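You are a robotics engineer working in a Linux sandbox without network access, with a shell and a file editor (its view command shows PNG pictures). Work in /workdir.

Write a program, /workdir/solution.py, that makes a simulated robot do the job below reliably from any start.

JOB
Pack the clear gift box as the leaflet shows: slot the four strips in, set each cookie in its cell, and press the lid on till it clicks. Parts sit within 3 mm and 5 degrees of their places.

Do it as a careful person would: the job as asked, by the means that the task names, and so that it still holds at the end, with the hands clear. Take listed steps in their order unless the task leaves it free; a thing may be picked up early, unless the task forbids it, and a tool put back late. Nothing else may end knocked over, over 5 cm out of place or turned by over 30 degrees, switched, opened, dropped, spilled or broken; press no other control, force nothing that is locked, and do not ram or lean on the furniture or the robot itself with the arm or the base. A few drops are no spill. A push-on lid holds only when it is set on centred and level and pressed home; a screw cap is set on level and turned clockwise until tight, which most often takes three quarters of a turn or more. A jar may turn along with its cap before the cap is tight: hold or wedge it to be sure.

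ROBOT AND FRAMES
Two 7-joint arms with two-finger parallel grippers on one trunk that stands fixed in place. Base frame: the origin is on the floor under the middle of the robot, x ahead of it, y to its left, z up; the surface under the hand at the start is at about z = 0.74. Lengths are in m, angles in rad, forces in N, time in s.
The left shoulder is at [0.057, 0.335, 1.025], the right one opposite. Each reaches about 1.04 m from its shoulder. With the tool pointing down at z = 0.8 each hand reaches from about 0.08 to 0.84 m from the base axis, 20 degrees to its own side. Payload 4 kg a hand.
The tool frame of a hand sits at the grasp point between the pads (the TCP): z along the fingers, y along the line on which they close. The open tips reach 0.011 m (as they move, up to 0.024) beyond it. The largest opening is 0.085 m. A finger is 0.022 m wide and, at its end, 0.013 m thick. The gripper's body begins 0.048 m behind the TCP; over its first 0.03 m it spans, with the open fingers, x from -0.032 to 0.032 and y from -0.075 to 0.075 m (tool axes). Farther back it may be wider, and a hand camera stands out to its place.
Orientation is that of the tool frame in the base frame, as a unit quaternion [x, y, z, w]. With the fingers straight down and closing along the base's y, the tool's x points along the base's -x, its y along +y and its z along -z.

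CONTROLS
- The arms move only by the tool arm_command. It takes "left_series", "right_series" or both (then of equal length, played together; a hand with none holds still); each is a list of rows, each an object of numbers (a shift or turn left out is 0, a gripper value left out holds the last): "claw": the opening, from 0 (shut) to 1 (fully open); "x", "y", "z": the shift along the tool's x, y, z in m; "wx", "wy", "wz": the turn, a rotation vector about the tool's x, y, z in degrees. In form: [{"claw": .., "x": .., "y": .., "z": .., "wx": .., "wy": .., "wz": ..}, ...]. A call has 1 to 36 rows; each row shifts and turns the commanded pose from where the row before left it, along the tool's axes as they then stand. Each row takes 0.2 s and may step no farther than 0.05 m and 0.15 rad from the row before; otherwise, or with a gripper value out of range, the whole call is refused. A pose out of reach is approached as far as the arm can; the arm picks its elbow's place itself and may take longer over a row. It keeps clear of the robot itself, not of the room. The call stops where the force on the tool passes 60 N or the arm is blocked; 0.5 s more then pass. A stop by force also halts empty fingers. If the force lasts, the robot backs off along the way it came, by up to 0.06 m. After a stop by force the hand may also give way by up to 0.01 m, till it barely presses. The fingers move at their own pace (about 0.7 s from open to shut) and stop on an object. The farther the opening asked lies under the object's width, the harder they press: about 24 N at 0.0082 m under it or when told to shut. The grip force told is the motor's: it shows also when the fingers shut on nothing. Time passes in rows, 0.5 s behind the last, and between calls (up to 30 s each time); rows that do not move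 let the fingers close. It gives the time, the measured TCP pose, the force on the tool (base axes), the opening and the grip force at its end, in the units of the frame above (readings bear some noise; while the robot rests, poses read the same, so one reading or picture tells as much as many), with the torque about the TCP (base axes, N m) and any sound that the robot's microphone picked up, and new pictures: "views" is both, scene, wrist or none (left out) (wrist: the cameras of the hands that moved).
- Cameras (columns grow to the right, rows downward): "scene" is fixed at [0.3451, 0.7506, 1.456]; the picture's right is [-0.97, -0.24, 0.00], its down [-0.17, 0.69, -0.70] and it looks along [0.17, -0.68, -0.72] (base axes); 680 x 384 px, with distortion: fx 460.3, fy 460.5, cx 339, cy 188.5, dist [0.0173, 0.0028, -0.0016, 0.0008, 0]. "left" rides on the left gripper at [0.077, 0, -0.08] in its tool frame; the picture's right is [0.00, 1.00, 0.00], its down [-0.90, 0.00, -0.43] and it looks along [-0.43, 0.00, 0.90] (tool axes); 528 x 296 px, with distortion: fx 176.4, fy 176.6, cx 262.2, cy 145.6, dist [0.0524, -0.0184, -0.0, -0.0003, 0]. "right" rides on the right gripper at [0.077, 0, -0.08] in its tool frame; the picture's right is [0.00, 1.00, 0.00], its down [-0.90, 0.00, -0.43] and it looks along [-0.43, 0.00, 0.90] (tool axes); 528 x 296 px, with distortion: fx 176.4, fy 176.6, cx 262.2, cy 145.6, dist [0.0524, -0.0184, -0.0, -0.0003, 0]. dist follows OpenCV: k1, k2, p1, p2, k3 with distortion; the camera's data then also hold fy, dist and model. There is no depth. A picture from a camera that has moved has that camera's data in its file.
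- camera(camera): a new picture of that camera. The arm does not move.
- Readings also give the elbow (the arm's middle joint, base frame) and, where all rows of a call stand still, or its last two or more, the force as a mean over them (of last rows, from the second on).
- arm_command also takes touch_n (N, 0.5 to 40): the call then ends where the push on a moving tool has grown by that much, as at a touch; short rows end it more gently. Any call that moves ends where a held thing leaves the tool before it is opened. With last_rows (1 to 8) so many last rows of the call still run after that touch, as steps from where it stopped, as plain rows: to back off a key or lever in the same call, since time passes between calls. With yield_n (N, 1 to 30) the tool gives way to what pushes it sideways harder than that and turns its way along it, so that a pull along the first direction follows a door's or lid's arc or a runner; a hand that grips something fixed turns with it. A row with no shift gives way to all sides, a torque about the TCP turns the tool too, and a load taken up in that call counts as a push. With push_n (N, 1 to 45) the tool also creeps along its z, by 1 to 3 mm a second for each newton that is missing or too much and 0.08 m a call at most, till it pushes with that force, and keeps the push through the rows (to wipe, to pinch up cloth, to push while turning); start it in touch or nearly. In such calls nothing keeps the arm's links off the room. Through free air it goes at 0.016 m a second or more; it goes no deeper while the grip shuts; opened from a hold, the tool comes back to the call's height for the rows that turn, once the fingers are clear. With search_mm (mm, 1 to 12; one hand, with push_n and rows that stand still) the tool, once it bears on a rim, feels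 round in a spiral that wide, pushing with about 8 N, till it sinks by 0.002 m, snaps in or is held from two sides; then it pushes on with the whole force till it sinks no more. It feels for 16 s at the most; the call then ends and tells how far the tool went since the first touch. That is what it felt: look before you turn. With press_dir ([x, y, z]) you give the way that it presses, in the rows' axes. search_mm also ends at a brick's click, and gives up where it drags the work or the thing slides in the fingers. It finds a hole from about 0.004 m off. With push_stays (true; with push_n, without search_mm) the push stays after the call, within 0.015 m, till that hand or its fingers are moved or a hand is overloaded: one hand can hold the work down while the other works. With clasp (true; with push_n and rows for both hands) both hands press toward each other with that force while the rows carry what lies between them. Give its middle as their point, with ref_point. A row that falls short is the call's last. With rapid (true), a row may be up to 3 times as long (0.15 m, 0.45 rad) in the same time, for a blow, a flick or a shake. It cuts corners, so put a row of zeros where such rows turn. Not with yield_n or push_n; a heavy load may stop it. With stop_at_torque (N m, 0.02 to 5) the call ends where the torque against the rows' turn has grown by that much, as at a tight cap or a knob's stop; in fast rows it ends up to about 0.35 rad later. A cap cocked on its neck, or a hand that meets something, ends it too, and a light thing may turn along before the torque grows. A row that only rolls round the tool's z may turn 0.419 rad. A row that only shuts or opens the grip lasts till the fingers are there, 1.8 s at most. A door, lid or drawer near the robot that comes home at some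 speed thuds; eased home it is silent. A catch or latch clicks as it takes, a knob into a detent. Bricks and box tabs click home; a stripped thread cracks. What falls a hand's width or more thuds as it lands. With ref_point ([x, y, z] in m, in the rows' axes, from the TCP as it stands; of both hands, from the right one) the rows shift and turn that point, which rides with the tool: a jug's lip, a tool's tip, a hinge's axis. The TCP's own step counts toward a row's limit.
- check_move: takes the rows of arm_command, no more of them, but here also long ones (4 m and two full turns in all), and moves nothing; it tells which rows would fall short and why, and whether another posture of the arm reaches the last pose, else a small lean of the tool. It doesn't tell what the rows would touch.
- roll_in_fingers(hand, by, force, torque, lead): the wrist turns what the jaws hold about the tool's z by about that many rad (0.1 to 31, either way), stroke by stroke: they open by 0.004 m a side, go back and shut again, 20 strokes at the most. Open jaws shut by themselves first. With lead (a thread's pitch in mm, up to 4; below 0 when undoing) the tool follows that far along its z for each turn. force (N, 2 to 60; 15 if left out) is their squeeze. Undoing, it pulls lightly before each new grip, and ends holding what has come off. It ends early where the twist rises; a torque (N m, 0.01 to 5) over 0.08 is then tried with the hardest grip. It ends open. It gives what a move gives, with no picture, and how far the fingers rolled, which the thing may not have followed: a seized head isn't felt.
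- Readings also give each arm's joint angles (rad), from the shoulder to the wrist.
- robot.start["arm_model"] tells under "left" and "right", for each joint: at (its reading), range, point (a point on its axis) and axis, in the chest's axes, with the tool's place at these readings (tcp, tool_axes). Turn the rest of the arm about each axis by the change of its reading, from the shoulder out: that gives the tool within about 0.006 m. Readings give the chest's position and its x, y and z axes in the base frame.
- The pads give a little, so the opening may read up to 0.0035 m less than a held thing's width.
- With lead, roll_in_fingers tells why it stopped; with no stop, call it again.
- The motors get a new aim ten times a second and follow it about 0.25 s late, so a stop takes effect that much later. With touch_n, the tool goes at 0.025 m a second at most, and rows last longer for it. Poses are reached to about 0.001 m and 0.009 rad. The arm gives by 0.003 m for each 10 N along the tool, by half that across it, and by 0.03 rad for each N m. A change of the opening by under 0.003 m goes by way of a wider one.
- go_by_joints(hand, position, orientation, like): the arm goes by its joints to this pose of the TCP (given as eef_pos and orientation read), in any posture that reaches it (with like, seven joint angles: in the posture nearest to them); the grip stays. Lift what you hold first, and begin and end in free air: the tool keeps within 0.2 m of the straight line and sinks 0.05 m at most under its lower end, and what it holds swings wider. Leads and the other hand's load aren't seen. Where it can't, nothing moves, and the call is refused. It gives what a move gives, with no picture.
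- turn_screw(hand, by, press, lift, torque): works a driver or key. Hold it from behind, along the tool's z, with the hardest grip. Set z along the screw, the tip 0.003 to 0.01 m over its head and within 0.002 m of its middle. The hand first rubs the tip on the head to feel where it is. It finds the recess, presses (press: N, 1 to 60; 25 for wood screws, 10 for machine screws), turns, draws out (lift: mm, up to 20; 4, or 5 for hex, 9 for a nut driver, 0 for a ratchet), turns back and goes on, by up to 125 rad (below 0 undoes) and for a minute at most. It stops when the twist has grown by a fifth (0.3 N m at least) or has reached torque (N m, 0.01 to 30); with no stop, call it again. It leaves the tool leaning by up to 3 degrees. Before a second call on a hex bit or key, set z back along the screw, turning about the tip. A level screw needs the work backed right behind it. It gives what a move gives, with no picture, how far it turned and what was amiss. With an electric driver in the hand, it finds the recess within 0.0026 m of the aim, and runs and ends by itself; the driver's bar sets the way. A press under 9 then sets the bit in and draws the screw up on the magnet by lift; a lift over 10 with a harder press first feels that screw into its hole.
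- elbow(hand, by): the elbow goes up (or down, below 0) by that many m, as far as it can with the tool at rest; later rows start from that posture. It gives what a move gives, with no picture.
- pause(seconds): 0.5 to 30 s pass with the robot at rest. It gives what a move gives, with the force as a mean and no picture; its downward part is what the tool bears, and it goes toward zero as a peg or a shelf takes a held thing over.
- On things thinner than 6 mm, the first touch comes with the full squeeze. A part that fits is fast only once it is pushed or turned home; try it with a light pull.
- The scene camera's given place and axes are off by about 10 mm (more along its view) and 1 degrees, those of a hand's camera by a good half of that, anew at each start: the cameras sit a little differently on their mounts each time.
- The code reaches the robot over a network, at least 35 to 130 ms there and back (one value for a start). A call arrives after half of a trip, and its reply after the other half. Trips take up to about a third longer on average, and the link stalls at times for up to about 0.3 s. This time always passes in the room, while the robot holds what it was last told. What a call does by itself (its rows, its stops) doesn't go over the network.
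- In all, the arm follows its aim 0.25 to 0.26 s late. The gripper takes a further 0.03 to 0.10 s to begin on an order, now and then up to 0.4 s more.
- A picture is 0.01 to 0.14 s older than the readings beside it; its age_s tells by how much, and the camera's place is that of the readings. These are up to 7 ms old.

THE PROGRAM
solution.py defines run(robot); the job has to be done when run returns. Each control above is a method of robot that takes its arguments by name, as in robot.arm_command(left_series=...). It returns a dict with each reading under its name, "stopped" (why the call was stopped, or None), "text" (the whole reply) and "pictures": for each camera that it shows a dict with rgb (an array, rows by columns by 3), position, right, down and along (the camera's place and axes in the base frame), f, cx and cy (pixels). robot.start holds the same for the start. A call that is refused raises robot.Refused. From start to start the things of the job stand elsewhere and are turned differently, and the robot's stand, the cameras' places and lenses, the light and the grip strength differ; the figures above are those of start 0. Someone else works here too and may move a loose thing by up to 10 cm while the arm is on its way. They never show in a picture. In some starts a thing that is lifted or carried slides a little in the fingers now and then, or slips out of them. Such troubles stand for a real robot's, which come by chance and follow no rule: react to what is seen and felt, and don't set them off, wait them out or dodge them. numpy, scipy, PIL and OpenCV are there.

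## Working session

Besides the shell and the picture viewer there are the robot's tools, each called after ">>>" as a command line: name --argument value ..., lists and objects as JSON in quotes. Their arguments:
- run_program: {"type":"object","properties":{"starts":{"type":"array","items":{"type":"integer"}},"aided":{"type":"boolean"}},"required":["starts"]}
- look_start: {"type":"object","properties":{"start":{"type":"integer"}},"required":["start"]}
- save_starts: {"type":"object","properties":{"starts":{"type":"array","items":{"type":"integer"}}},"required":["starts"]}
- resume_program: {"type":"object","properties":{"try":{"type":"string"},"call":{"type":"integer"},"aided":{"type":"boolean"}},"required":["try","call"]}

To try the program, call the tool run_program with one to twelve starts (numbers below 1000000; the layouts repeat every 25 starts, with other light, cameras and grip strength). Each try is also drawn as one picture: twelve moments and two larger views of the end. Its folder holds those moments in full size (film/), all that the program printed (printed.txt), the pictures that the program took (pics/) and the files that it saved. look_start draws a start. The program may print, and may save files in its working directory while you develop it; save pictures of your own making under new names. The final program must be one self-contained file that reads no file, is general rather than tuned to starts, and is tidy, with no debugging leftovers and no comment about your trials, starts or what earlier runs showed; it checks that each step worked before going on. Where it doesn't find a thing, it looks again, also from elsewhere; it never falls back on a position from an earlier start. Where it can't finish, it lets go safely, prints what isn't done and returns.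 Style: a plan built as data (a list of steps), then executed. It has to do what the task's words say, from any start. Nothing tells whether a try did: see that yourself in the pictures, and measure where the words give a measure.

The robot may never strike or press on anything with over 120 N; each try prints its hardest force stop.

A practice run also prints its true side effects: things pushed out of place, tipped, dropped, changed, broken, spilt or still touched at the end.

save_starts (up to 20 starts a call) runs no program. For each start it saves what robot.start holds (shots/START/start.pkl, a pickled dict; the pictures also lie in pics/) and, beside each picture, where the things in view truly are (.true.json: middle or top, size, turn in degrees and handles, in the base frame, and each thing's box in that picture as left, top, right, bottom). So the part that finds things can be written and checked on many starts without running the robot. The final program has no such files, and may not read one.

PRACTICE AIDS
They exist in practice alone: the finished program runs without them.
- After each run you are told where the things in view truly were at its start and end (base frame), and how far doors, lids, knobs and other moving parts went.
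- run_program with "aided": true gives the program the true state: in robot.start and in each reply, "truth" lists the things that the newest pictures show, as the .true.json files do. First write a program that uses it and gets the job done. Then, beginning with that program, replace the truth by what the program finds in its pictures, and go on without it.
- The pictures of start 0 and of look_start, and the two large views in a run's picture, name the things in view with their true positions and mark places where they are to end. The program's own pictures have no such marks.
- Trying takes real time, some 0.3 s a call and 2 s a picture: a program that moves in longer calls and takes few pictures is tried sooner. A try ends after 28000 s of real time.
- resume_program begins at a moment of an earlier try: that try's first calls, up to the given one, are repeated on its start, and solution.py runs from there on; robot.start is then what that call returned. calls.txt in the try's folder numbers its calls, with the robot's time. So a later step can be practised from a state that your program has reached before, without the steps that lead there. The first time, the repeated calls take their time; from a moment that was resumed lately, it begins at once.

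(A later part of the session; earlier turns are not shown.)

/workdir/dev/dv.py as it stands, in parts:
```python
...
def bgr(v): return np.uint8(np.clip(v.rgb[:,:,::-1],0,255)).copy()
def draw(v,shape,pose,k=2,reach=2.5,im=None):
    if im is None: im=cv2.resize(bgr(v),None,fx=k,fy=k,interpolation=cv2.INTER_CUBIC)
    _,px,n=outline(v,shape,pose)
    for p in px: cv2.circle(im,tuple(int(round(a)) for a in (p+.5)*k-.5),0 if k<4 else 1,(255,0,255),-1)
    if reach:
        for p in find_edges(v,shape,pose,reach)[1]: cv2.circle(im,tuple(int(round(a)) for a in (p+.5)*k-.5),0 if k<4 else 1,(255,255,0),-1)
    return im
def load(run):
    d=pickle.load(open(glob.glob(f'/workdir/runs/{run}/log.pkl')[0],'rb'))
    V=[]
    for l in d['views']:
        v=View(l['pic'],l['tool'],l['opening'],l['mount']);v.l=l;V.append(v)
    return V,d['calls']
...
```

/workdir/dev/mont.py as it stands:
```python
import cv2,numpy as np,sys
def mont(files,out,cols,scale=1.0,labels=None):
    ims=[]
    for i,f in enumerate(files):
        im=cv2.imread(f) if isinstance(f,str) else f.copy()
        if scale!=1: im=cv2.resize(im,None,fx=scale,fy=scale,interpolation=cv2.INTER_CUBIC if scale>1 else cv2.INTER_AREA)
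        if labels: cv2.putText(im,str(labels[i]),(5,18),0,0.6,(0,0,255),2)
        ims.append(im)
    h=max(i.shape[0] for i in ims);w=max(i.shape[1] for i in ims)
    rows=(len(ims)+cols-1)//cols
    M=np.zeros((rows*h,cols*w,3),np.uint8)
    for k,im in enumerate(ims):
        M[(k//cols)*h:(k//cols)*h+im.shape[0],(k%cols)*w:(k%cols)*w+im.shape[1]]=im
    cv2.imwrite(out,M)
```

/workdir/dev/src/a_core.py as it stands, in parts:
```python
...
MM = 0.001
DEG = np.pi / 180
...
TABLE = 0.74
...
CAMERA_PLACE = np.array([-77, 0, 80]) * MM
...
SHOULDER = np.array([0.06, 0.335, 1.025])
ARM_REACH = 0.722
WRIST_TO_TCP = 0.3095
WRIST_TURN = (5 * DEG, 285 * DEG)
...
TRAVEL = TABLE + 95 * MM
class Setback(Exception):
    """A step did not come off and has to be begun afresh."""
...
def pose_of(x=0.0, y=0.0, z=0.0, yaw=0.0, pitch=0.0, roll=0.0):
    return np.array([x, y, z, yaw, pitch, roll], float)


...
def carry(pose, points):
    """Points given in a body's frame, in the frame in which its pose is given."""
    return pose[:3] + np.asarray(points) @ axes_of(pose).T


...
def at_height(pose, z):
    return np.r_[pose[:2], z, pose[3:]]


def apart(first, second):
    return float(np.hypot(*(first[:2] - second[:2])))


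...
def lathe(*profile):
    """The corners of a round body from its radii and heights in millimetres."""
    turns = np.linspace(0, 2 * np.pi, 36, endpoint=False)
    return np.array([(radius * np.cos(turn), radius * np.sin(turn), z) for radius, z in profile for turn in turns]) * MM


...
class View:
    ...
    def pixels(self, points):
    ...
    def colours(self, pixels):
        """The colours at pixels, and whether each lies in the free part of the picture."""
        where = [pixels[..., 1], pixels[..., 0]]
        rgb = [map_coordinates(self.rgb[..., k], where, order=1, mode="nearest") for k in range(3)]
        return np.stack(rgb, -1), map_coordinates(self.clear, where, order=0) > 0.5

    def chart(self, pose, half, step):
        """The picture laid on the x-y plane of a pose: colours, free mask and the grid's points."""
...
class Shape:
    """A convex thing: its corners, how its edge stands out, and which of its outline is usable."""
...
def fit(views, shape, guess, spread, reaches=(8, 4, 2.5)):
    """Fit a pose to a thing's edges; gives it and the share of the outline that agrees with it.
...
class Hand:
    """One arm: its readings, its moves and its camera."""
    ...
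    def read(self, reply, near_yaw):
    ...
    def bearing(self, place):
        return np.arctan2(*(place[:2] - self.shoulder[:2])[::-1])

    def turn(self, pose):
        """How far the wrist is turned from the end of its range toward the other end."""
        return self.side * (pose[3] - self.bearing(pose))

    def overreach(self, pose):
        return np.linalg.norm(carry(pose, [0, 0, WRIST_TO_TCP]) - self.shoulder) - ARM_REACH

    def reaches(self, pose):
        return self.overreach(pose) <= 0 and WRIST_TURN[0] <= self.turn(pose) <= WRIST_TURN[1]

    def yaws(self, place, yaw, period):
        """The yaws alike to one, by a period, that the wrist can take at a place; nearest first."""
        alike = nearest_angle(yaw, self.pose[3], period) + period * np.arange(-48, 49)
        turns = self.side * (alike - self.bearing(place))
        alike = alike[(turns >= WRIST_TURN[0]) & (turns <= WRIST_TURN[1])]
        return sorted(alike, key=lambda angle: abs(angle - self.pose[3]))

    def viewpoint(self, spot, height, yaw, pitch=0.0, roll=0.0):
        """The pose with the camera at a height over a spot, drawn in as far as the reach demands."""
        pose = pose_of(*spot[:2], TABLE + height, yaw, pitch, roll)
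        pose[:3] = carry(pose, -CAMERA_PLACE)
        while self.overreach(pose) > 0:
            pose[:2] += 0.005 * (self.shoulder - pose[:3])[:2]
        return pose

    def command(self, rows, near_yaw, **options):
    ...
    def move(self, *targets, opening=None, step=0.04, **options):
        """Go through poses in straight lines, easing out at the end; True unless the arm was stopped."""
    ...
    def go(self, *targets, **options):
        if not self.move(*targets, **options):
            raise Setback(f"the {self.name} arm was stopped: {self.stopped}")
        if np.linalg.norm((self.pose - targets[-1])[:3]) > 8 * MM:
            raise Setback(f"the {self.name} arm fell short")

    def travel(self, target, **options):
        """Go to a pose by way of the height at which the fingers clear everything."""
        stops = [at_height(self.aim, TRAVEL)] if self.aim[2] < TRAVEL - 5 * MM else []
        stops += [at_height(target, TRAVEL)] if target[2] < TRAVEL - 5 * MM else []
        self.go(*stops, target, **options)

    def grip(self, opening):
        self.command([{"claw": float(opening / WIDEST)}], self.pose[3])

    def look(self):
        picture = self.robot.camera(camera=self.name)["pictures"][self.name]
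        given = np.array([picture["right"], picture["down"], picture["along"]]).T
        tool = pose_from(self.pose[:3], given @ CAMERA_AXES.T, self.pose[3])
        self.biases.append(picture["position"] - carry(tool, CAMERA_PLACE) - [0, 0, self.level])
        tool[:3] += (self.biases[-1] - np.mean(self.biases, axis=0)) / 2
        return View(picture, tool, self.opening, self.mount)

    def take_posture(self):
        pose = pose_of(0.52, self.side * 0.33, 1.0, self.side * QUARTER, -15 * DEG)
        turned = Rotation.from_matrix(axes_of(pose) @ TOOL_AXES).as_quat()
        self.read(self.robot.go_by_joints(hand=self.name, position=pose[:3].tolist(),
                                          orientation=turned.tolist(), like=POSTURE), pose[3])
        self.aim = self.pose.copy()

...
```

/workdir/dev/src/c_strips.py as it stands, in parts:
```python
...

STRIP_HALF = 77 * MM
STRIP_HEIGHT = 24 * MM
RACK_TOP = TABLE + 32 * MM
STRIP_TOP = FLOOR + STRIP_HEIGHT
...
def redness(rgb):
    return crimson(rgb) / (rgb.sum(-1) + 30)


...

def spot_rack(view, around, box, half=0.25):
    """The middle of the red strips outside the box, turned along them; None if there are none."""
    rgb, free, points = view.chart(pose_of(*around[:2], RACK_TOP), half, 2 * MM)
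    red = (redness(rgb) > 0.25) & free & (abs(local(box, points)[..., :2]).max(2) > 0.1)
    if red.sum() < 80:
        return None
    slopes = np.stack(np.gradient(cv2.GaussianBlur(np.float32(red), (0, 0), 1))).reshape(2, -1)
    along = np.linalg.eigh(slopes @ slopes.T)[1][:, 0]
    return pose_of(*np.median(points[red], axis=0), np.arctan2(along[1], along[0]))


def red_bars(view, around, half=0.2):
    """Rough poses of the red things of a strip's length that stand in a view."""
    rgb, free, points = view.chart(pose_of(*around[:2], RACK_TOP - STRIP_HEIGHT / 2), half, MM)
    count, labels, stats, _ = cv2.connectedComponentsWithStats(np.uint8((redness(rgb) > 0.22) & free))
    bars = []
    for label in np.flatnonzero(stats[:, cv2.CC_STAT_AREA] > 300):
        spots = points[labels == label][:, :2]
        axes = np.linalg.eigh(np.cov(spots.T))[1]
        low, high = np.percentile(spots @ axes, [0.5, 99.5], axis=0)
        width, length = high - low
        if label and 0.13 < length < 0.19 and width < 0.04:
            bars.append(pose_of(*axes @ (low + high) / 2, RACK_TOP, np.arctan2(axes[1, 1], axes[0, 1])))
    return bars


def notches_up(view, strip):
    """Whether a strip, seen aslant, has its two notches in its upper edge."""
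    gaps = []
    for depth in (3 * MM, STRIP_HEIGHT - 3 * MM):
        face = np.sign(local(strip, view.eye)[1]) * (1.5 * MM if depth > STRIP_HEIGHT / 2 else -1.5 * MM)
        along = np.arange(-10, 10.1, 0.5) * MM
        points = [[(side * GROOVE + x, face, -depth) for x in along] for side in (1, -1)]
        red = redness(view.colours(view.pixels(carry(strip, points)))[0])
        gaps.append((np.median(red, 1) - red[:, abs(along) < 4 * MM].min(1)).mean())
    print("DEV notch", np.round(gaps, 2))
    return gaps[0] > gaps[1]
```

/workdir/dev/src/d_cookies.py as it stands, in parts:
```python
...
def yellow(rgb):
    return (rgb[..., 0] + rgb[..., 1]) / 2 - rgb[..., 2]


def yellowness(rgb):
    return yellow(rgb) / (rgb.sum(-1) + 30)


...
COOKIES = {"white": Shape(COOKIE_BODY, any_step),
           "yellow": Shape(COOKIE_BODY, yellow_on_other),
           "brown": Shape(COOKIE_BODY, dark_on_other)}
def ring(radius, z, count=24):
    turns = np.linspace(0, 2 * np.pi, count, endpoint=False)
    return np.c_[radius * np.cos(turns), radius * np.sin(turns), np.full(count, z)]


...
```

View /workdir/dev/m1.png

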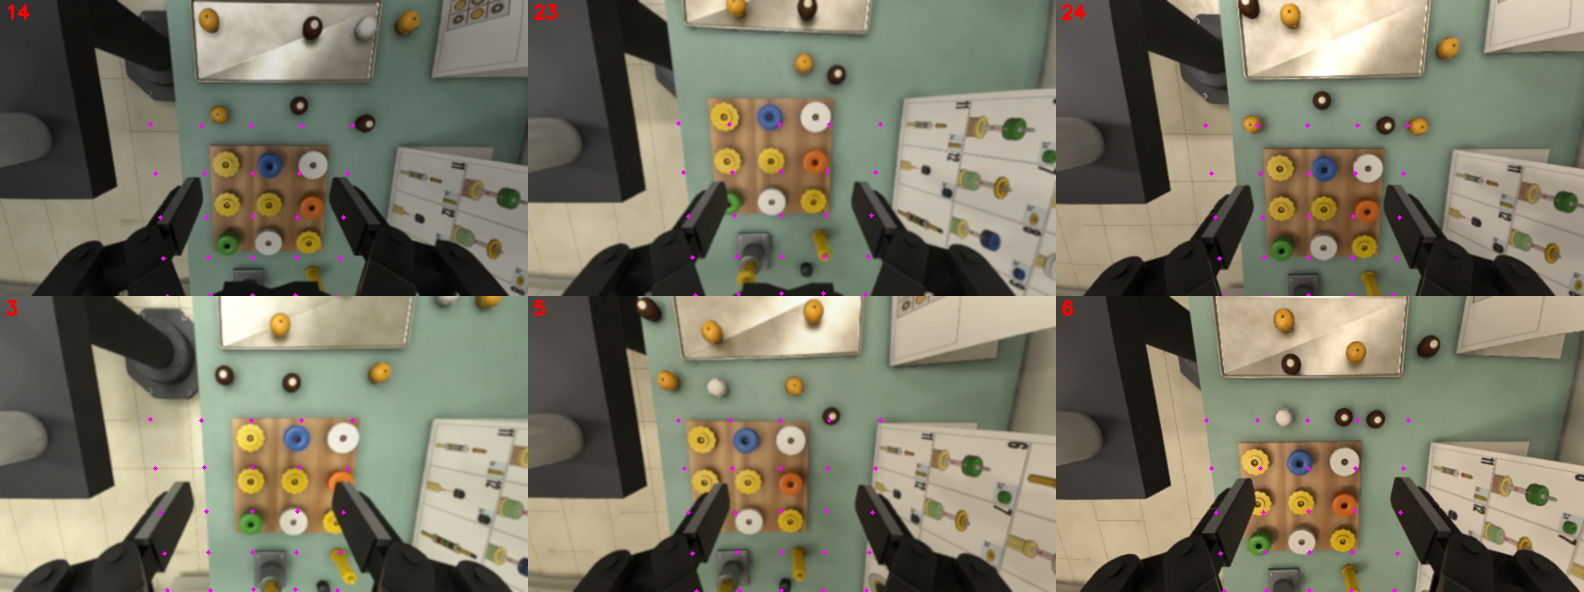

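```bash
cd /workdir/dev; python - <<'EOF'
from dv import *
ims=[];lab=[]
for s in (1,2,4,7,12):
    V,C=load(f'017_start{s}')
    r=C[-1][2];h=Hand.__new__(Hand);h.name='right';h.level=0;h.read(r,0)
    print(np.linalg.norm(carry(h.pose,[0,0,WRIST_TO_TCP])-SHOULDER*[1,-1,1]),r['right_joint angles'],[l[:200] for l in r['text'].split('\n') if 'reach' in l])
for s in (1,2,4,7,9,12):
    V,C=load(f'017_start{s}')
    ims.append(bgr(V[9]));lab.append(s)
mont(ims,'m1.png',3,1,lab)
for s in (2,9,11):
    V,C=load(f'017_start{s}')
    seen={}
    for i,(n,k,r) in enumerate(C):
        for t in r.get('truth') or []:
            if 'box' in t['name'] or (s==11 and 'yellow pine' in t['name'] and abs(t['centre'][0]-.663)<.01):
                if seen.get(t['name'])!=t['centre']: print(s,i+1,t['name'],t['centre'],t['yaw'],[ (c[2].get('left_eef_pos'),c[2].get('right_eef_pos')) for c in C[max(i-3,0):i+1] if 'left_eef_pos' in c[2]])
                seen[t['name']]=t['centre']
EOF
```

```text
0.2443467383566209 [0.309, 0.283, -0.024, 2.531, -0.178, 0.01, 0.208] ['right hand out of reach, approached as far as the arm can: row 7 (row 7: joint 4 at its end (1 is at the shoulder); short by 0.014 m and 0.017 rad)']
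0.2441218826023237 [0.342, 0.274, -0.014, 2.532, 0.113, 0.019, -0.119] ['right hand out of reach, approached as far as the arm can: row 11 (row 11: joint 4 at its end (1 is at the shoulder); short by 0.034 m and 0.052 rad)']
0.23736290832621187 [-0.361, 0.738, -1.494, 2.531, 1.504, 0.796, -1.477] ['right hand out of reach, approached as far as the arm can: row 10 (row 10: joint 4 at its end (1 is at the shoulder); short by 0.03 m and 0.052 rad)']
0.2434537230245518 [0.129, 0.284, -0.049, 2.531, -0.014, 0.003, 0.061] ['right hand out of reach, approached as far as the arm can: row 9 (row 9: joint 4 at its end (1 is at the shoulder); short by 0.017 m and 0.017 rad)']
0.24489815115387037 [0.728, 0.284, -0.063, 2.532, 0.141, 0.009, -0.089] ['right hand out of reach, approached as far as the arm can: row 11 (row 11: joint 4 at its end (1 is at the shoulder); short by 0.032 m and 0.035 rad)']
2 1 clear gift box [0.426, 0.082, 0.758] -98.0 [([0.4946, 0.2254, 1.0615], [0.5198, -0.3307, 1.0])]
2 10 clear gift box [0.394, 0.107, 0.758] -97.0 [([0.4734, 0.0679, 0.8772], [0.3597, -0.459, 1.0002]), ([0.457, 0.0908, 0.8073], [0.3598, -0.4589, 1.0002])]
9 1 clear gift box [0.5, 0.151, 0.758] -98.0 [([0.5033, 0.2048, 1.0516], [0.5204, -0.3307, 0.9994])]
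9 10 clear gift box [0.523, 0.207, 0.758] -98.0 [([0.5472, 0.1506, 0.8764], [0.3594, -0.4592, 1.0012]), ([0.5252, 0.1675, 0.8073], [0.3594, -0.4592, 1.0011])]
11 1 clear gift box [0.502, 0.184, 0.758] -6.0 [([0.4458, 0.311, 1.0558], [0.5199, -0.3305, 0.9994])]
11 1 yellow pineapple cookie [0.663, 0.042, 0.757] 27.0 [([0.4458, 0.311, 1.0558], [0.5199, -0.3305, 0.9994])]
11 70 yellow pineapple cookie [0.663, 0.04, 0.757] 28.0 [([0.36, 0.5203, 0.9973], [0.6255, 0.0181, 0.8383]), ([0.3599, 0.5202, 0.9973], [0.6635, 0.0425, 0.8072])]
11 71 yellow pineapple cookie [0.664, -0.011, 0.757] 21.0 [([0.3599, 0.5202, 0.9973], [0.6635, 0.0425, 0.8072]), ([0.3599, 0.5203, 0.9974], [0.6161, -0.1722, 0.8389])]
```

View /workdir/dev/m1.png

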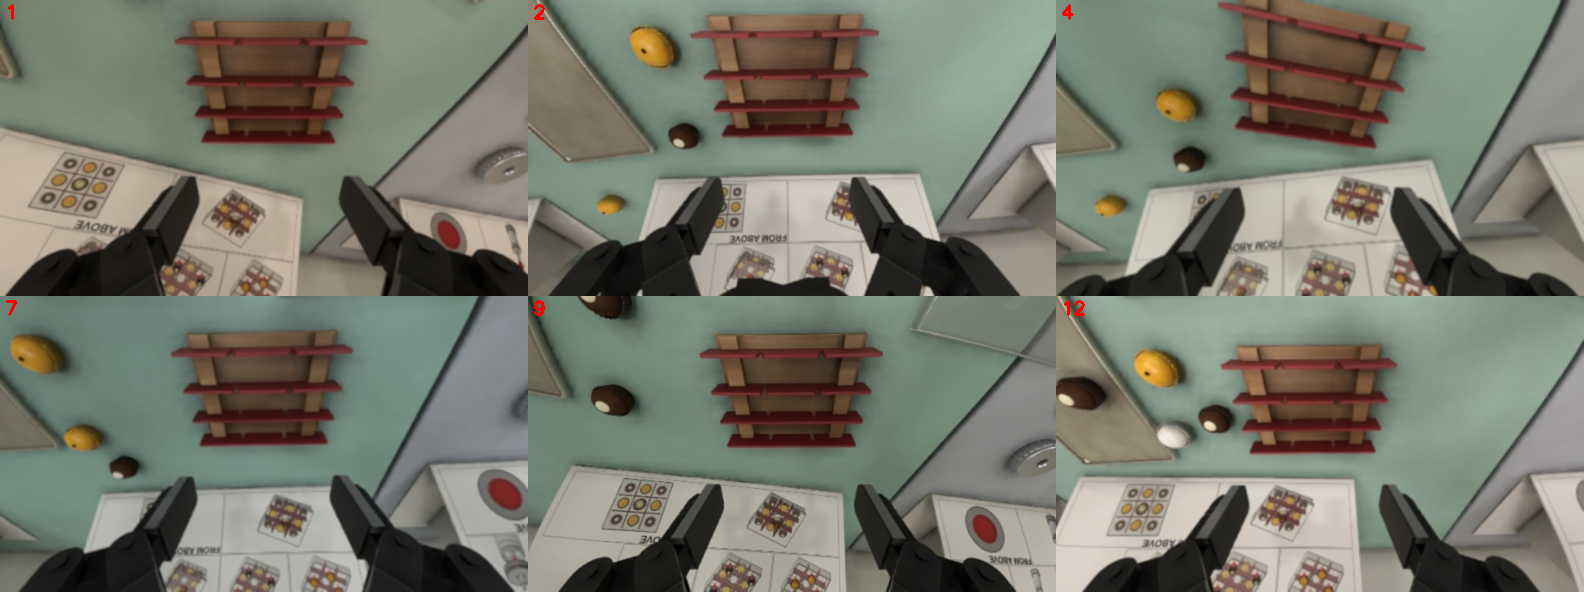

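```bash
cd /workdir/dev; cat > ck.py <<'EOF'
from dv import *
def dataset(pattern='01[78]_*'):
    D=[]
    for run in sorted(glob.glob('/workdir/runs/'+pattern)):
        V,C=load(run.split('/')[-1])
        R=[v for v in V if v.l['hand']=='right']
        if not R or not R[-1].l['mount'].any(): continue
        for v in V:
            if v.l['where'][-1]=='calibrate' or not v.l['mount'].any(): continue
            v.T=[(t['name'].split()[0],pose_of(*t['centre'][:2],t['foot_top_z'][0])) for t in v.l['truth'] or [] if 'cookie' in t['name'] and 'tray' not in t['name']]
            v.run=run.split('/')[-1]
            v.kind='rack' if v.l['hand']=='left' and v.opening>.08 else 'survey' if v.opening>.08 else 'top' if v.eye[2]>.93 and abs(v.tool[4]+20*DEG)<.03 else 'hover'
            D.append(v)
    return D
def target(v):
    p=v.eye if v.kind=='top' else v.tool
    return min(v.T,key=lambda t:apart(t[1],p))
def crop(v,pose,shape=None,k=4,r=30,reach=2.5):
    im=cv2.resize(bgr(v),None,fx=k,fy=k,interpolation=cv2.INTER_CUBIC) if shape is None else draw(v,shape,pose,k,reach)
    c=np.int32((v.pixels(pose[:3]+[0,0,.013])+.5)*k)
    im=cv2.copyMakeBorder(im,*[r*k]*4,0)
    return im[c[1]:c[1]+2*r*k,c[0]:c[0]+2*r*k]
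EOF
python - <<'EOF'
from ck import *
D=dataset()
ims=[];lab=[]
for kind in ('white','yellow','brown'):
    n=0
    for v in D:
        if v.kind in('top','hover') and target(v)[0]==kind and n<(12 if kind!='brown' else 6):
            ims.append(crop(v,target(v)[1],COOKIES[kind],reach=0,r=32));lab.append(v.run[9:]+v.kind[0]);n+=1
mont(ims,'m1.png',6,1,lab)
EOF
```

```text
(no output)
```

View /workdir/dev/m1.png

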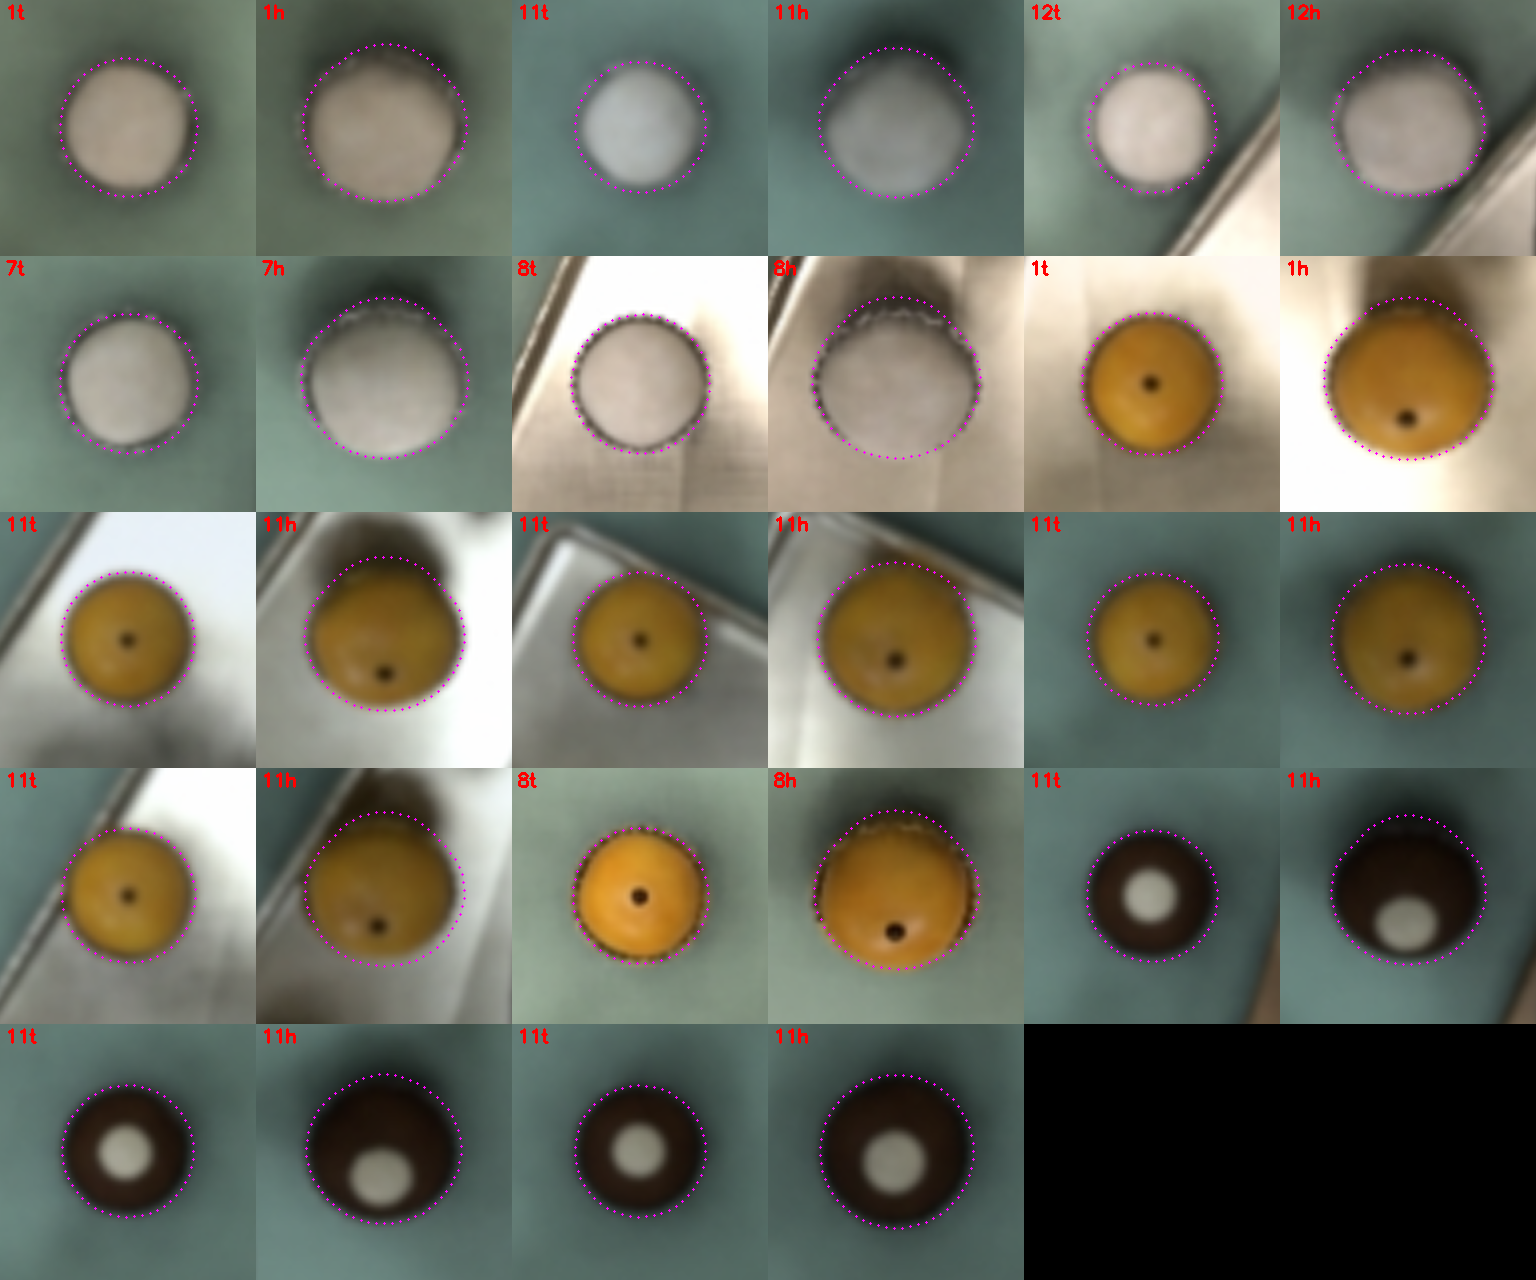

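```bash
cd /workdir/dev; python - <<'EOF'
from ck import *
D=dataset()
def light_on_dark(i,o): return (i-o).mean(-1)/6
def yel(i,o): return (yellow(i)-yellow(o))/7
def yel2(i,o): return (yellowness(i)-yellowness(o))/0.03
def dome(R): return lathe((R,13),(R-0.6,16),(0.5*R+4.5,21),(7.3,25),(3,26))
rng=np.random.default_rng(0)
for kind,cs in (('white',[light_on_dark]),('yellow',[yel,yel2]),('brown',[dark_on_other])):
  for c in cs:
    for R in (15,15.5,16,16.5,17,17.5):
        S=Shape(dome(R),c);out=[]
        for vk in('top','hover','survey'):
            E=[];A=[]
            for v in D:
                if v.kind!=vk: continue
                for k,p in ([target(v)] if vk!='survey' else [t for t in v.T if apart(t[1],v.eye)<.17 and v.colours(v.pixels(carry(t[1],ring(.02,.013))))[1].all()]):
                    if k!=kind: continue
                    g=p+np.r_[rng.normal(0,.001,2),0,0,0,0];g[2]=TABLE+.002
                    q,a=fit([v],S,g,[.004,.004,0,0,0,0],(4,2.5));E.append(apart(q,p)*1000);A.append(a)
            out.append(f'{vk} n{len(E)} e{np.mean(E):.2f}/{np.max(E):.1f} a{np.mean(A):.2f}/{np.min(A):.2f}')
        print(kind,c.__name__,R,' | '.join(out))
EOF
```

```text
white light_on_dark 15 top n5 e0.29/0.5 a0.98/0.93 | hover n5 e0.91/2.7 a0.85/0.72 | survey n5 e0.82/2.0 a0.95/0.89
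white light_on_dark 15.5 top n5 e0.52/0.9 a0.86/0.60 | hover n5 e1.33/2.8 a0.69/0.58 | survey n5 e0.97/2.4 a0.84/0.79
white light_on_dark 16 top n5 e1.00/1.5 a0.57/0.43 | hover n5 e1.28/1.9 a0.47/0.39 | survey n5 e1.39/2.3 a0.63/0.55
white light_on_dark 16.5 top n5 e1.63/2.3 a0.40/0.23 | hover n5 e2.12/2.3 a0.51/0.39 | survey n5 e1.95/2.4 a0.50/0.41
white light_on_dark 17 top n5 e2.38/2.7 a0.40/0.35 | hover n5 e2.07/2.7 a0.47/0.36 | survey n5 e2.96/4.4 a0.45/0.39
white light_on_dark 17.5 top n5 e2.77/3.2 a0.36/0.32 | hover n5 e2.34/3.3 a0.49/0.38 | survey n5 e3.59/5.2 a0.41/0.35
yellow yel 15 top n8 e0.46/1.1 a0.73/0.62 | hover n8 e1.05/2.2 a0.58/0.49 | survey n29 e1.22/2.8 a0.95/0.75
yellow yel 15.5 top n8 e0.36/0.8 a0.97/0.87 | hover n8 e1.02/1.9 a0.76/0.58 | survey n29 e1.19/2.7 a0.98/0.79
yellow yel 16 top n8 e0.46/0.9 a0.98/0.94 | hover n8 e1.16/1.7 a0.84/0.63 | survey n29 e1.18/2.6 a0.99/0.84
yellow yel 16.5 top n8 e0.70/1.1 a0.77/0.62 | hover n8 e1.15/1.8 a0.76/0.48 | survey n29 e1.23/2.5 a0.88/0.47
yellow yel 17 top n8 e1.40/1.7 a0.52/0.48 | hover n8 e1.40/2.1 a0.64/0.52 | survey n29 e1.51/3.4 a0.64/0.43
yellow yel 17.5 top n8 e2.06/2.4 a0.43/0.41 | hover n8 e1.72/2.2 a0.53/0.42 | survey n29 e2.06/3.8 a0.52/0.41
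yellow yel2 15 top n8 e1.73/2.1 a0.46/0.37 | hover n8 e1.57/2.6 a0.58/0.39 | survey n29 e1.63/3.6 a0.59/0.45
yellow yel2 15.5 top n8 e1.13/1.8 a0.54/0.38 | hover n8 e1.21/2.2 a0.64/0.58 | survey n29 e1.26/2.6 a0.74/0.50
yellow yel2 16 top n8 e0.54/1.1 a0.75/0.50 | hover n8 e1.05/1.7 a0.82/0.65 | survey n29 e1.05/2.3 a0.94/0.59
yellow yel2 16.5 top n8 e0.55/1.4 a0.95/0.78 | hover n8 e1.14/1.8 a0.88/0.74 | survey n29 e1.03/2.0 a0.95/0.66
yellow yel2 17 top n8 e0.66/1.2 a0.91/0.49 | hover n8 e1.43/2.1 a0.74/0.55 | survey n29 e1.00/2.8 a0.91/0.58
yellow yel2 17.5 top n8 e0.92/2.0 a0.73/0.39 | hover n8 e1.83/2.8 a0.58/0.43 | survey n29 e1.18/3.6 a0.82/0.47
brown dark_on_other 15 top n6 e2.52/3.3 a0.37/0.36 | hover n6 e2.38/3.0 a0.46/0.35 | survey n28 e2.28/3.9 a0.46/0.42
brown dark_on_other 15.5 top n6 e2.05/2.3 a0.42/0.38 | hover n6 e1.98/2.6 a0.53/0.43 | survey n28 e1.88/3.7 a0.52/0.42
brown dark_on_other 16 top n6 e1.29/1.5 a0.50/0.42 | hover n6 e1.51/2.1 a0.57/0.45 | survey n28 e1.33/2.8 a0.65/0.50
brown dark_on_other 16.5 top n6 e0.76/1.2 a0.80/0.58 | hover n6 e1.28/2.0 a0.74/0.66 | survey n28 e1.06/2.3 a0.86/0.67
brown dark_on_other 17 top n6 e0.54/0.7 a1.00/1.00 | hover n6 e1.41/2.3 a0.85/0.78 | survey n28 e1.08/2.4 a0.91/0.78
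brown dark_on_other 17.5 top n6 e0.47/0.7 a1.00/1.00 | hover n6 e1.68/2.9 a0.75/0.54 | survey n28 e1.17/3.0 a0.94/0.83
```

```bash
cd /workdir/dev; cat > src/d_cookies.py <<'EOF'
# ---------------------------------------------------------------- cookies

COOKIE_WIDTH = 35 * MM
COOKIE_WAIST = 12.5 * MM
COOKIE_HEIGHT = 26 * MM
COOKIE_FOOT = TABLE + 2 * MM


def yellow(rgb):
    return (rgb[..., 0] + rgb[..., 1]) / 2 - rgb[..., 2]


def yellowness(rgb):
    return yellow(rgb) / (rgb.sum(-1) + 30)


def yellow_on_other(inside, outside):
    return (yellow(inside) - yellow(outside)) / 7


def dark_on_light(inside, outside):
    return (outside - inside)[..., 1] / 8 * (inside[..., 1] < 0.75 * outside[..., 1])


def light_on_dark(inside, outside):
    return (inside - outside).mean(-1) / 6


def dome(radius):
    return lathe((radius, 13), (radius - 0.6, 16), (radius / 2 + 4.5, 21), (7.3, 25), (3, 26))


COOKIES = {"white": Shape(dome(15.0), light_on_dark),
           "yellow": Shape(dome(15.8), yellow_on_other),
           "brown": Shape(dome(17.2), dark_on_light)}


def ring(radius, z, count=24):
    turns = np.linspace(0, 2 * np.pi, count, endpoint=False)
    return np.c_[radius * np.cos(turns), radius * np.sin(turns), np.full(count, z)]


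def kind_of(view, pose):
    """Which cookie stands at a pose, by the colour of its dome and the mark on its top."""
    flank, free = view.colours(view.pixels(carry(pose, ring(10 * MM, 22 * MM))))
    top = view.colours(view.pixels(carry(pose, np.vstack([ring(r * MM, COOKIE_HEIGHT) for r in (0.5, 2, 3.5)]))))[0]
    flank, light = np.median(flank, axis=0), np.median(view.rgb[..., 1])
    mark = top[:, 1] / (flank[1] + 1)
    if free.mean() < 0.8:
        return None
    if yellowness(flank) > 0.19 and redness(flank) < 0.05 and mark.min() < 0.95:
        return "yellow"
    if flank[1] < 0.5 * light and mark.max() > 2:
        return "brown"
    if yellowness(flank) < 0.07 and abs(redness(flank)) < 0.04 and flank[1] > 0.8 * light and mark.min() > 0.85:
        return "white"
    return None


def round_things(view, half):
    """Poses near the point under a camera at which something of a cookie's size stands out."""
    step = 2 * MM
    rgb, free, points = view.chart(pose_of(*view.eye[:2], TABLE + 17 * MM), half, step)
    shade = cv2.GaussianBlur(np.log(rgb + 25), (0, 0), 1)
    steps = []
    for way in ring(1, 0, 16)[:, :2]:
        inner, edge, outer = (np.roll(shade, np.int32(np.round(-way * radius * MM / step)), (0, 1)) for radius in (11, 17, 23))
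        steps.append(np.maximum(np.linalg.norm(inner - outer, axis=2), np.linalg.norm(inner - edge, axis=2)))
    score = cv2.GaussianBlur(np.sort(steps, axis=0)[1:7].mean(0), (0, 0), 1.5) * free
    peaks = (score == cv2.dilate(score, np.ones((13, 13)))) & (score > 0.06)
    peaks &= np.linalg.norm((points - view.eye)[..., :2], axis=2) < half - 24 * MM
    return [pose_of(*point[:2], COOKIE_FOOT) for point in points[peaks]]


def fit_cookie(view, kind, guess):
    """The pose of a cookie of a kind near a guess, and how well it agrees with the view."""
    pose, agreement = fit([view], COOKIES[kind], guess, [0.004, 0.004, 0, 0, 0, 0], (5, 3.5, 2.5))
    return pose, agreement * (kind_of(view, pose) == kind)


def spot_cookies(view, kind, half=0.24):
    """The poses of the cookies of a kind in a view."""
    fits = [fit_cookie(view, kind, guess) for guess in round_things(view, half)]
    return [(pose, agreement) for pose, agreement in fits if agreement > 0.5]
EOF
cat > t3.py <<'EOF'
from ck import *
D=dataset()
ims=[];lab=[]
t0=time.time()
tp={k:[] for k in COOKIES};fp={k:[] for k in COOKIES}
for v in D:
    if v.kind not in('survey','top'): continue
    half=0.24 if v.kind=='survey' else .16
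    for kind in COOKIES:
        F=spot_cookies(v,kind,half)
        for k,p in v.T:
            if k==kind and apart(p,v.eye)<half-.04 and v.colours(v.pixels(carry(p,ring(.02,.013))))[1].all():
                a=max([a for q,a in F if apart(p,q)<.006],default=0);tp[k].append(a)
                if a<.7: ims.append(crop(v,p,k=3));lab.append(f'miss{v.run[9:]}{v.kind[0]} {a:.2f}')
        for q,a in F:
            if not any(k==kind and apart(p,q)<.006 for k,p in v.T):
                fp[kind].append(a)
                if a>.6: ims.append(crop(v,q,COOKIES[kind],k=3,reach=0));lab.append(f'FP{kind[0]}{v.run[9:]}{v.kind[0]} {a:.2f}')
print(time.time()-t0)
for k in tp: print(k,len(tp[k]),np.sort(tp[k])[:12].round(2),'FP',np.sort(fp[k])[::-1][:12].round(2))
if ims: mont(ims[:48],'m1.png',8,1,lab)
EOF
python t3.py
```

```text
103.20631885528564
white 13 [0.64 0.74 0.86 0.89 0.9  0.93 0.97 0.98 0.98 1.   1.   1.  ] FP [0.59 0.57 0.52 0.52]
yellow 46 [0.7  0.77 0.84 0.86 0.86 0.88 0.91 0.94 0.97 0.97 0.97 1.  ] FP []
brown 48 [0.76 0.76 0.78 0.78 0.8  0.81 0.81 0.81 0.81 0.83 0.83 0.83] FP []
```

View /workdir/dev/m1.png

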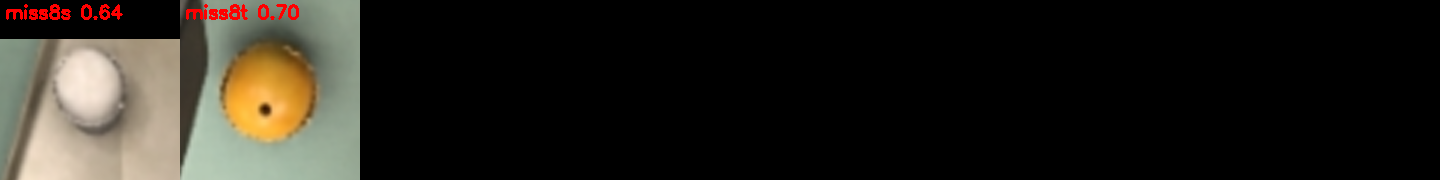

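```bash
cd /workdir/dev; cut -c1-150 ../runs/014_start1/printed.txt | head -32; python - <<'EOF'
from dv import *
V,C=load('014_start1')
print([ (i+1,r['left_grip_width'],r['left_finger_force']) for i,(n,k,r) in enumerate(C[20:60],20) if 'left_grip_width' in r])
print(C[22][2].keys(), C[21][2].keys())
EOF
```

```text
DEV calib left [357.5 -10.8 744.    6.7  -0.    0. ] [ 8.5 -3.2 -5.  -3.8  1.4 -4. ] 0.99
DEV notch [0.13 0.01]
DEV notch [0.   0.18]
DEV notch [0.01 0.22]
grip 0.96 [-0.4 -0.   0.6  0.1  0.   0.2] 0.0029 [ 0.5 -0.8  0.8]
held [-0.1  0.  -9.   0.1 -0.   0. ] 0.61 0.0029
hover [-0.1  1.   0.6 -0.2 -0.1  0.1] [0.01 0.03 0.03]
held [-0.1  0.1 -9.   0.1 -0.  -0. ] 0.61 0.0029
in True [ 0.7  0.5 27.2 -0.2  0.   0.2] [ 0.7  0.5 -0.4] [0.01 0.01 0.03]
home False [-0.5  0.1  0.1 -0.2 -0.1  0.1] [1.4 0.3 0.6] [-0.02  0.03 -0.01]
DEV notch [0.01 0.01]
DEV notch [0.01 0.22]
DEV notch [0.01 0.22]
grip 0.99 [ 0.1 -0.4  0.1 -0.1 -0.1  0.1] 0.0031 [-0.3  0.1 -0.4]
held [ 0.2  0.  -9.  -0.  -0.   0. ] 0.63 0.0031
hover [ 0.5  0.2 -0.3 -0.2 -0.1  0.2] [-0.03  0.03 -0.03]
held [ 0.2 -0.  -9.   0.  -0.   0. ] 0.62 0.0031
in False [ 0.7  0.2 32.2 -0.2  0.   0.3] [-0.2 -0.1 -0.1] [-0.02 -0.02  0.02]
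in True [ 0.8 -0.4 26.9 -0.2 -0.1  0.2] [-0.1  0.   0.7] [ 0.01 -0.02 -0.04]
home False [-0.3  0.2  0.2 -0.2  0.   0.3] [ 0.1 -0.2  0.3] [ 0.07 -0.01  0.01]
DEV notch [0.01 0.19]
DEV notch [0.01 0.23]
grip 0.88 [ 0.6 -0.  -0.6 -0.   0.2  0.5] 0.0028 [-0.4 -0.2 -0.5]
held [ 0.2  0.4 -9.   0.1 -0.   0. ] 0.91 0.0028
hover [-1.2  0.   1.  -0.2  0.2  0.1] [0.04 0.04 0.01]
held [ 0.1  0.4 -9.   0.2  0.  -0. ] 0.83 0.0028
in True [-0.4  0.5 27.4 -0.2  0.2  0.1] [0.4 0.1 0. ] [ 0.03 -0.01  0.03]
home True [-0.2 -0.2 -0.4 -0.2  0.2  0.1] [ 0.2 -0.8  2.2] [ 0.01 -0.02 -0.01]
DEV notch [0.01 0.23]
grip 0.97 [ 0.6 -1.2 -0.9 -0.2  0.   0.3] 0.0029 [-0.8  0.4 -0.4]
held [ 1.2  0.4 -9.   0.1  0.  -0. ] 0.93 0.0029
hover [ 0.1  0.3  0.6  0.  -0.   0.1] [-0.02  0.06  0.01]
[(22, 0.0205, 0.1), (24, 0.0205, 0.0), (26, 0.0205, 0.1), (27, 0.0029, 21.8), (28, 0.0029, 22.4), (29, 0.0029, 22.0), (31, 0.0029, 21.7), (33, 0.0029, 22.2), (34, 0.0029, 22.5), (35, 0.0141, 0.1), (36, 0.0141, 0.0), (37, 0.0198, 0.0), (39, 0.0198, 0.0), (41, 0.0198, 0.0), (42, 0.0031, 22.6), (43, 0.0031, 22.1), (44, 0.0031, 22.2), (46, 0.0031, 21.8), (48, 0.0031, 22.1), (49, 0.0031, 22.5), (51, 0.0031, 22.5), (52, 0.0031, 22.3), (53, 0.0031, 21.8), (54, 0.0141, 0.0), (55, 0.0141, 0.0), (56, 0.0199, 0.0), (58, 0.0199, 0.0), (60, 0.0199, 0.0)]
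dict_keys(['stopped', 'text', 'taken', 'truth']) dict_keys(['stopped', 'text', 'time', 'left_eef_pos', 'left_orientation', 'left_wrist_force', 'left_wrist_torque', 'left_grip_width', 'left_finger_force', 'left_joint angles', 'left_elbow', 'right_eef_pos', 'right_orientation', 'right_wrist_force', 'right_wrist_torque', 'right_grip_width', 'right_finger_force', 'right_joint angles', 'right_elbow', "left joints allow a turn about the tool's z of", 'chest position', 'chest axes', 'truth'])
```

```bash
cd /workdir/dev; python - <<'EOF'
s=open('src/a_core.py').read()
s=s.replace("ARM_REACH = 0.722\n","ARM_REACH = (0.255, 0.722)\n")
s=s.replace('''        return np.linalg.norm(carry(pose, [0, 0, WRIST_TO_TCP]) - self.shoulder) - ARM_REACH

    def reaches(self, pose):
        return self.overreach(pose) <= 0 and WRIST_TURN[0] <= self.turn(pose) <= WRIST_TURN[1]
''','''        """How much too far from the shoulder the wrist is at a pose; below 0, how much too near."""
        distance = np.linalg.norm(carry(pose, [0, 0, WRIST_TO_TCP]) - self.shoulder)
        return distance - np.clip(distance, *ARM_REACH)

    def reaches(self, pose):
        return not self.overreach(pose) and WRIST_TURN[0] <= self.turn(pose) <= WRIST_TURN[1]

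    def leaning(self, pose):
        """A pose with the hand leant over as far as the reach demands, up to ten degrees."""
        away = self.bearing(pose) - pose[3]
        for _ in range(50):
            pose = pose + np.sign(self.overreach(pose)) * 0.2 * DEG * pose_of(pitch=np.cos(away), roll=np.sin(away))
        return pose
''')
s=s.replace('''        """The pose with the camera at a height over a spot, drawn in as far as the reach demands."""''','''        """The pose with the camera at a height over a spot, or as near to it as the reach allows."""''')
s=s.replace('''        while self.overreach(pose) > 0:
            pose[:2] += 0.005 * (self.shoulder - pose[:3])[:2]
        return pose
''','''        away = self.bearing(carry(pose, [0, 0, WRIST_TO_TCP]))
        while self.overreach(pose):
            pose[:2] -= np.sign(self.overreach(pose)) * 2 * MM * np.array([np.cos(away), np.sin(away)])
        return pose
''')
s=s.replace('''        if not self.move(*targets, **options):
            raise Setback(f"the {self.name} arm was stopped: {self.stopped}")
        if np.linalg.norm((self.pose - targets[-1])[:3]) > 8 * MM:
            raise Setback(f"the {self.name} arm fell short")
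''','''        for way in (targets, targets[-1:]):
            if not self.move(*way, **options):
                raise Setback(f"the {self.name} arm was stopped: {self.stopped}")
            if np.linalg.norm((self.pose - targets[-1])[:3]) < 4 * MM:
                return
            print("DEV short", np.round((self.pose - targets[-1])[:3] * 1000, 1))
        raise Setback(f"the {self.name} arm fell short")
''')
s=s.replace("        self.go(*stops, target, **options)\n","        self.go(*map(self.leaning, stops), target, **options)\n")
s=s.replace('''    def grip(self, opening):''','''    def rise(self):
        if self.aim[2] < TRAVEL - 5 * MM:
            self.go(self.leaning(at_height(self.aim, TRAVEL)), step=0.02)

    def lower(self, pose, z, touch, step=1.5 * MM):
        """Go down over a pose to a height, stopping at a touch; gives how far above it the hand ends."""
        if not self.move(at_height(pose, z), step=step, touch_n=touch) and "row's line" not in self.stopped:
            raise Setback(f"the {self.name} arm was stopped: {self.stopped}")
        return self.pose[2] - z

    def holds(self, width):
        return abs(self.opening - width) < min(width / 2, 4 * MM)

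    def grip(self, opening):''')
s=s.replace('''    def take_posture(self):''','''    def look_down(self, spot, height, **options):
        """A view from straight above a spot, with the least turn of the wrist that gets there."""
        poses = [self.viewpoint(spot, height, yaw, -20 * DEG) for yaw in self.yaws(spot, self.pose[3], 15 * DEG)]
        poses = [pose for pose in poses if self.reaches(pose)]
        self.travel(min(poses, key=lambda pose: round(apart(carry(pose, CAMERA_PLACE), spot), 3)), **options)
        return self.look()

    def take_posture(self):''')
open('src/a_core.py','w').write(s)

s=open('src/c_strips.py').read()
a=s.index('def spot_rack');b=s.index('def red_bars')
s=s[:a]+s[b:]
s=s.replace('''    count, labels, stats, _ = cv2.connectedComponentsWithStats(np.uint8((redness(rgb) > 0.22) & free))
''','''    red = cv2.morphologyEx(np.uint8((redness(rgb) > 0.2) & free), cv2.MORPH_CLOSE, np.ones((7, 7)))
    _, labels, stats, _ = cv2.connectedComponentsWithStats(red)
''')
s=s.replace("    return gaps[0] > gaps[1]\n","    return gaps[0] > gaps[1] if abs(gaps[0] - gaps[1]) > 0.05 else None\n")
s=s.replace('''    print("DEV notch", np.round(gaps, 2))\n''','')
s=s.replace('has its two notches in its upper edge."""','has its two notches in its upper edge; None if that is unclear."""')
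s=s.replace("STRIP_HALF = 77 * MM\n","STRIP_HALF = 77 * MM\nSTRIP_WIDTH = 3 * MM\n")
open('src/c_strips.py','w').write(s)
EOF
python - <<'EOF'
import sys;sys.path.insert(0,'/workdir/dev')
from dv import *
for s in (1,2,4,7,8,9,11,12):
    V,C=load(f'017_start{s}')
    T=[t for t in V[9].l['truth'] if 'divider' in t['name']]
    c=np.mean([t['centre'] for t in T],0)
    print(s,[(len(red_bars(v,c)),round(apart(v.eye,c),2)) for v in (V[0],V[4],V[8],V[9])+tuple(V[18:20])],[notches_up(V[9],b) for b in red_bars(V[9],c)])
EOF
```

```text
1 [(2, 0.15), (0, 0.28), (4, 0.09), (4, 0.07), (0, 0.23), (0, 0.39)] [np.True_, np.True_, np.False_, np.False_]
2 [(1, 0.21), (4, 0.21), (4, 0.07), (4, 0.07), (0, 0.29), (0, 0.44)] [None, np.True_, np.False_, np.False_]
4 [(0, 0.19), (3, 0.25), (3, 0.06), (4, 0.06), (0, 0.27), (0, 0.43)] [np.True_, np.True_, np.False_, np.False_]
7 [(0, 0.27), (4, 0.24), (4, 0.09), (4, 0.08), (0, 0.35), (0, 0.5)] [np.True_, np.True_, np.False_, np.False_]
8 [(1, 0.18), (2, 0.24), (4, 0.1), (4, 0.09), (0, 0.26), (0, 0.41)] [np.True_, np.True_, np.False_, np.False_]
9 [(0, 0.36), (2, 0.24), (4, 0.09), (4, 0.08), (0, 0.43), (0, 0.58)] [np.True_, np.True_, np.False_, np.False_]
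11 [(0, 0.41), (4, 0.28), (4, 0.1), (3, 0.06), (0, 0.49), (0, 0.65)] [np.True_, np.False_, np.False_]
12 [(1, 0.21), (4, 0.21), (4, 0.09), (4, 0.09), (0, 0.29), (0, 0.47)] [np.True_, np.True_, np.False_, np.False_]
```

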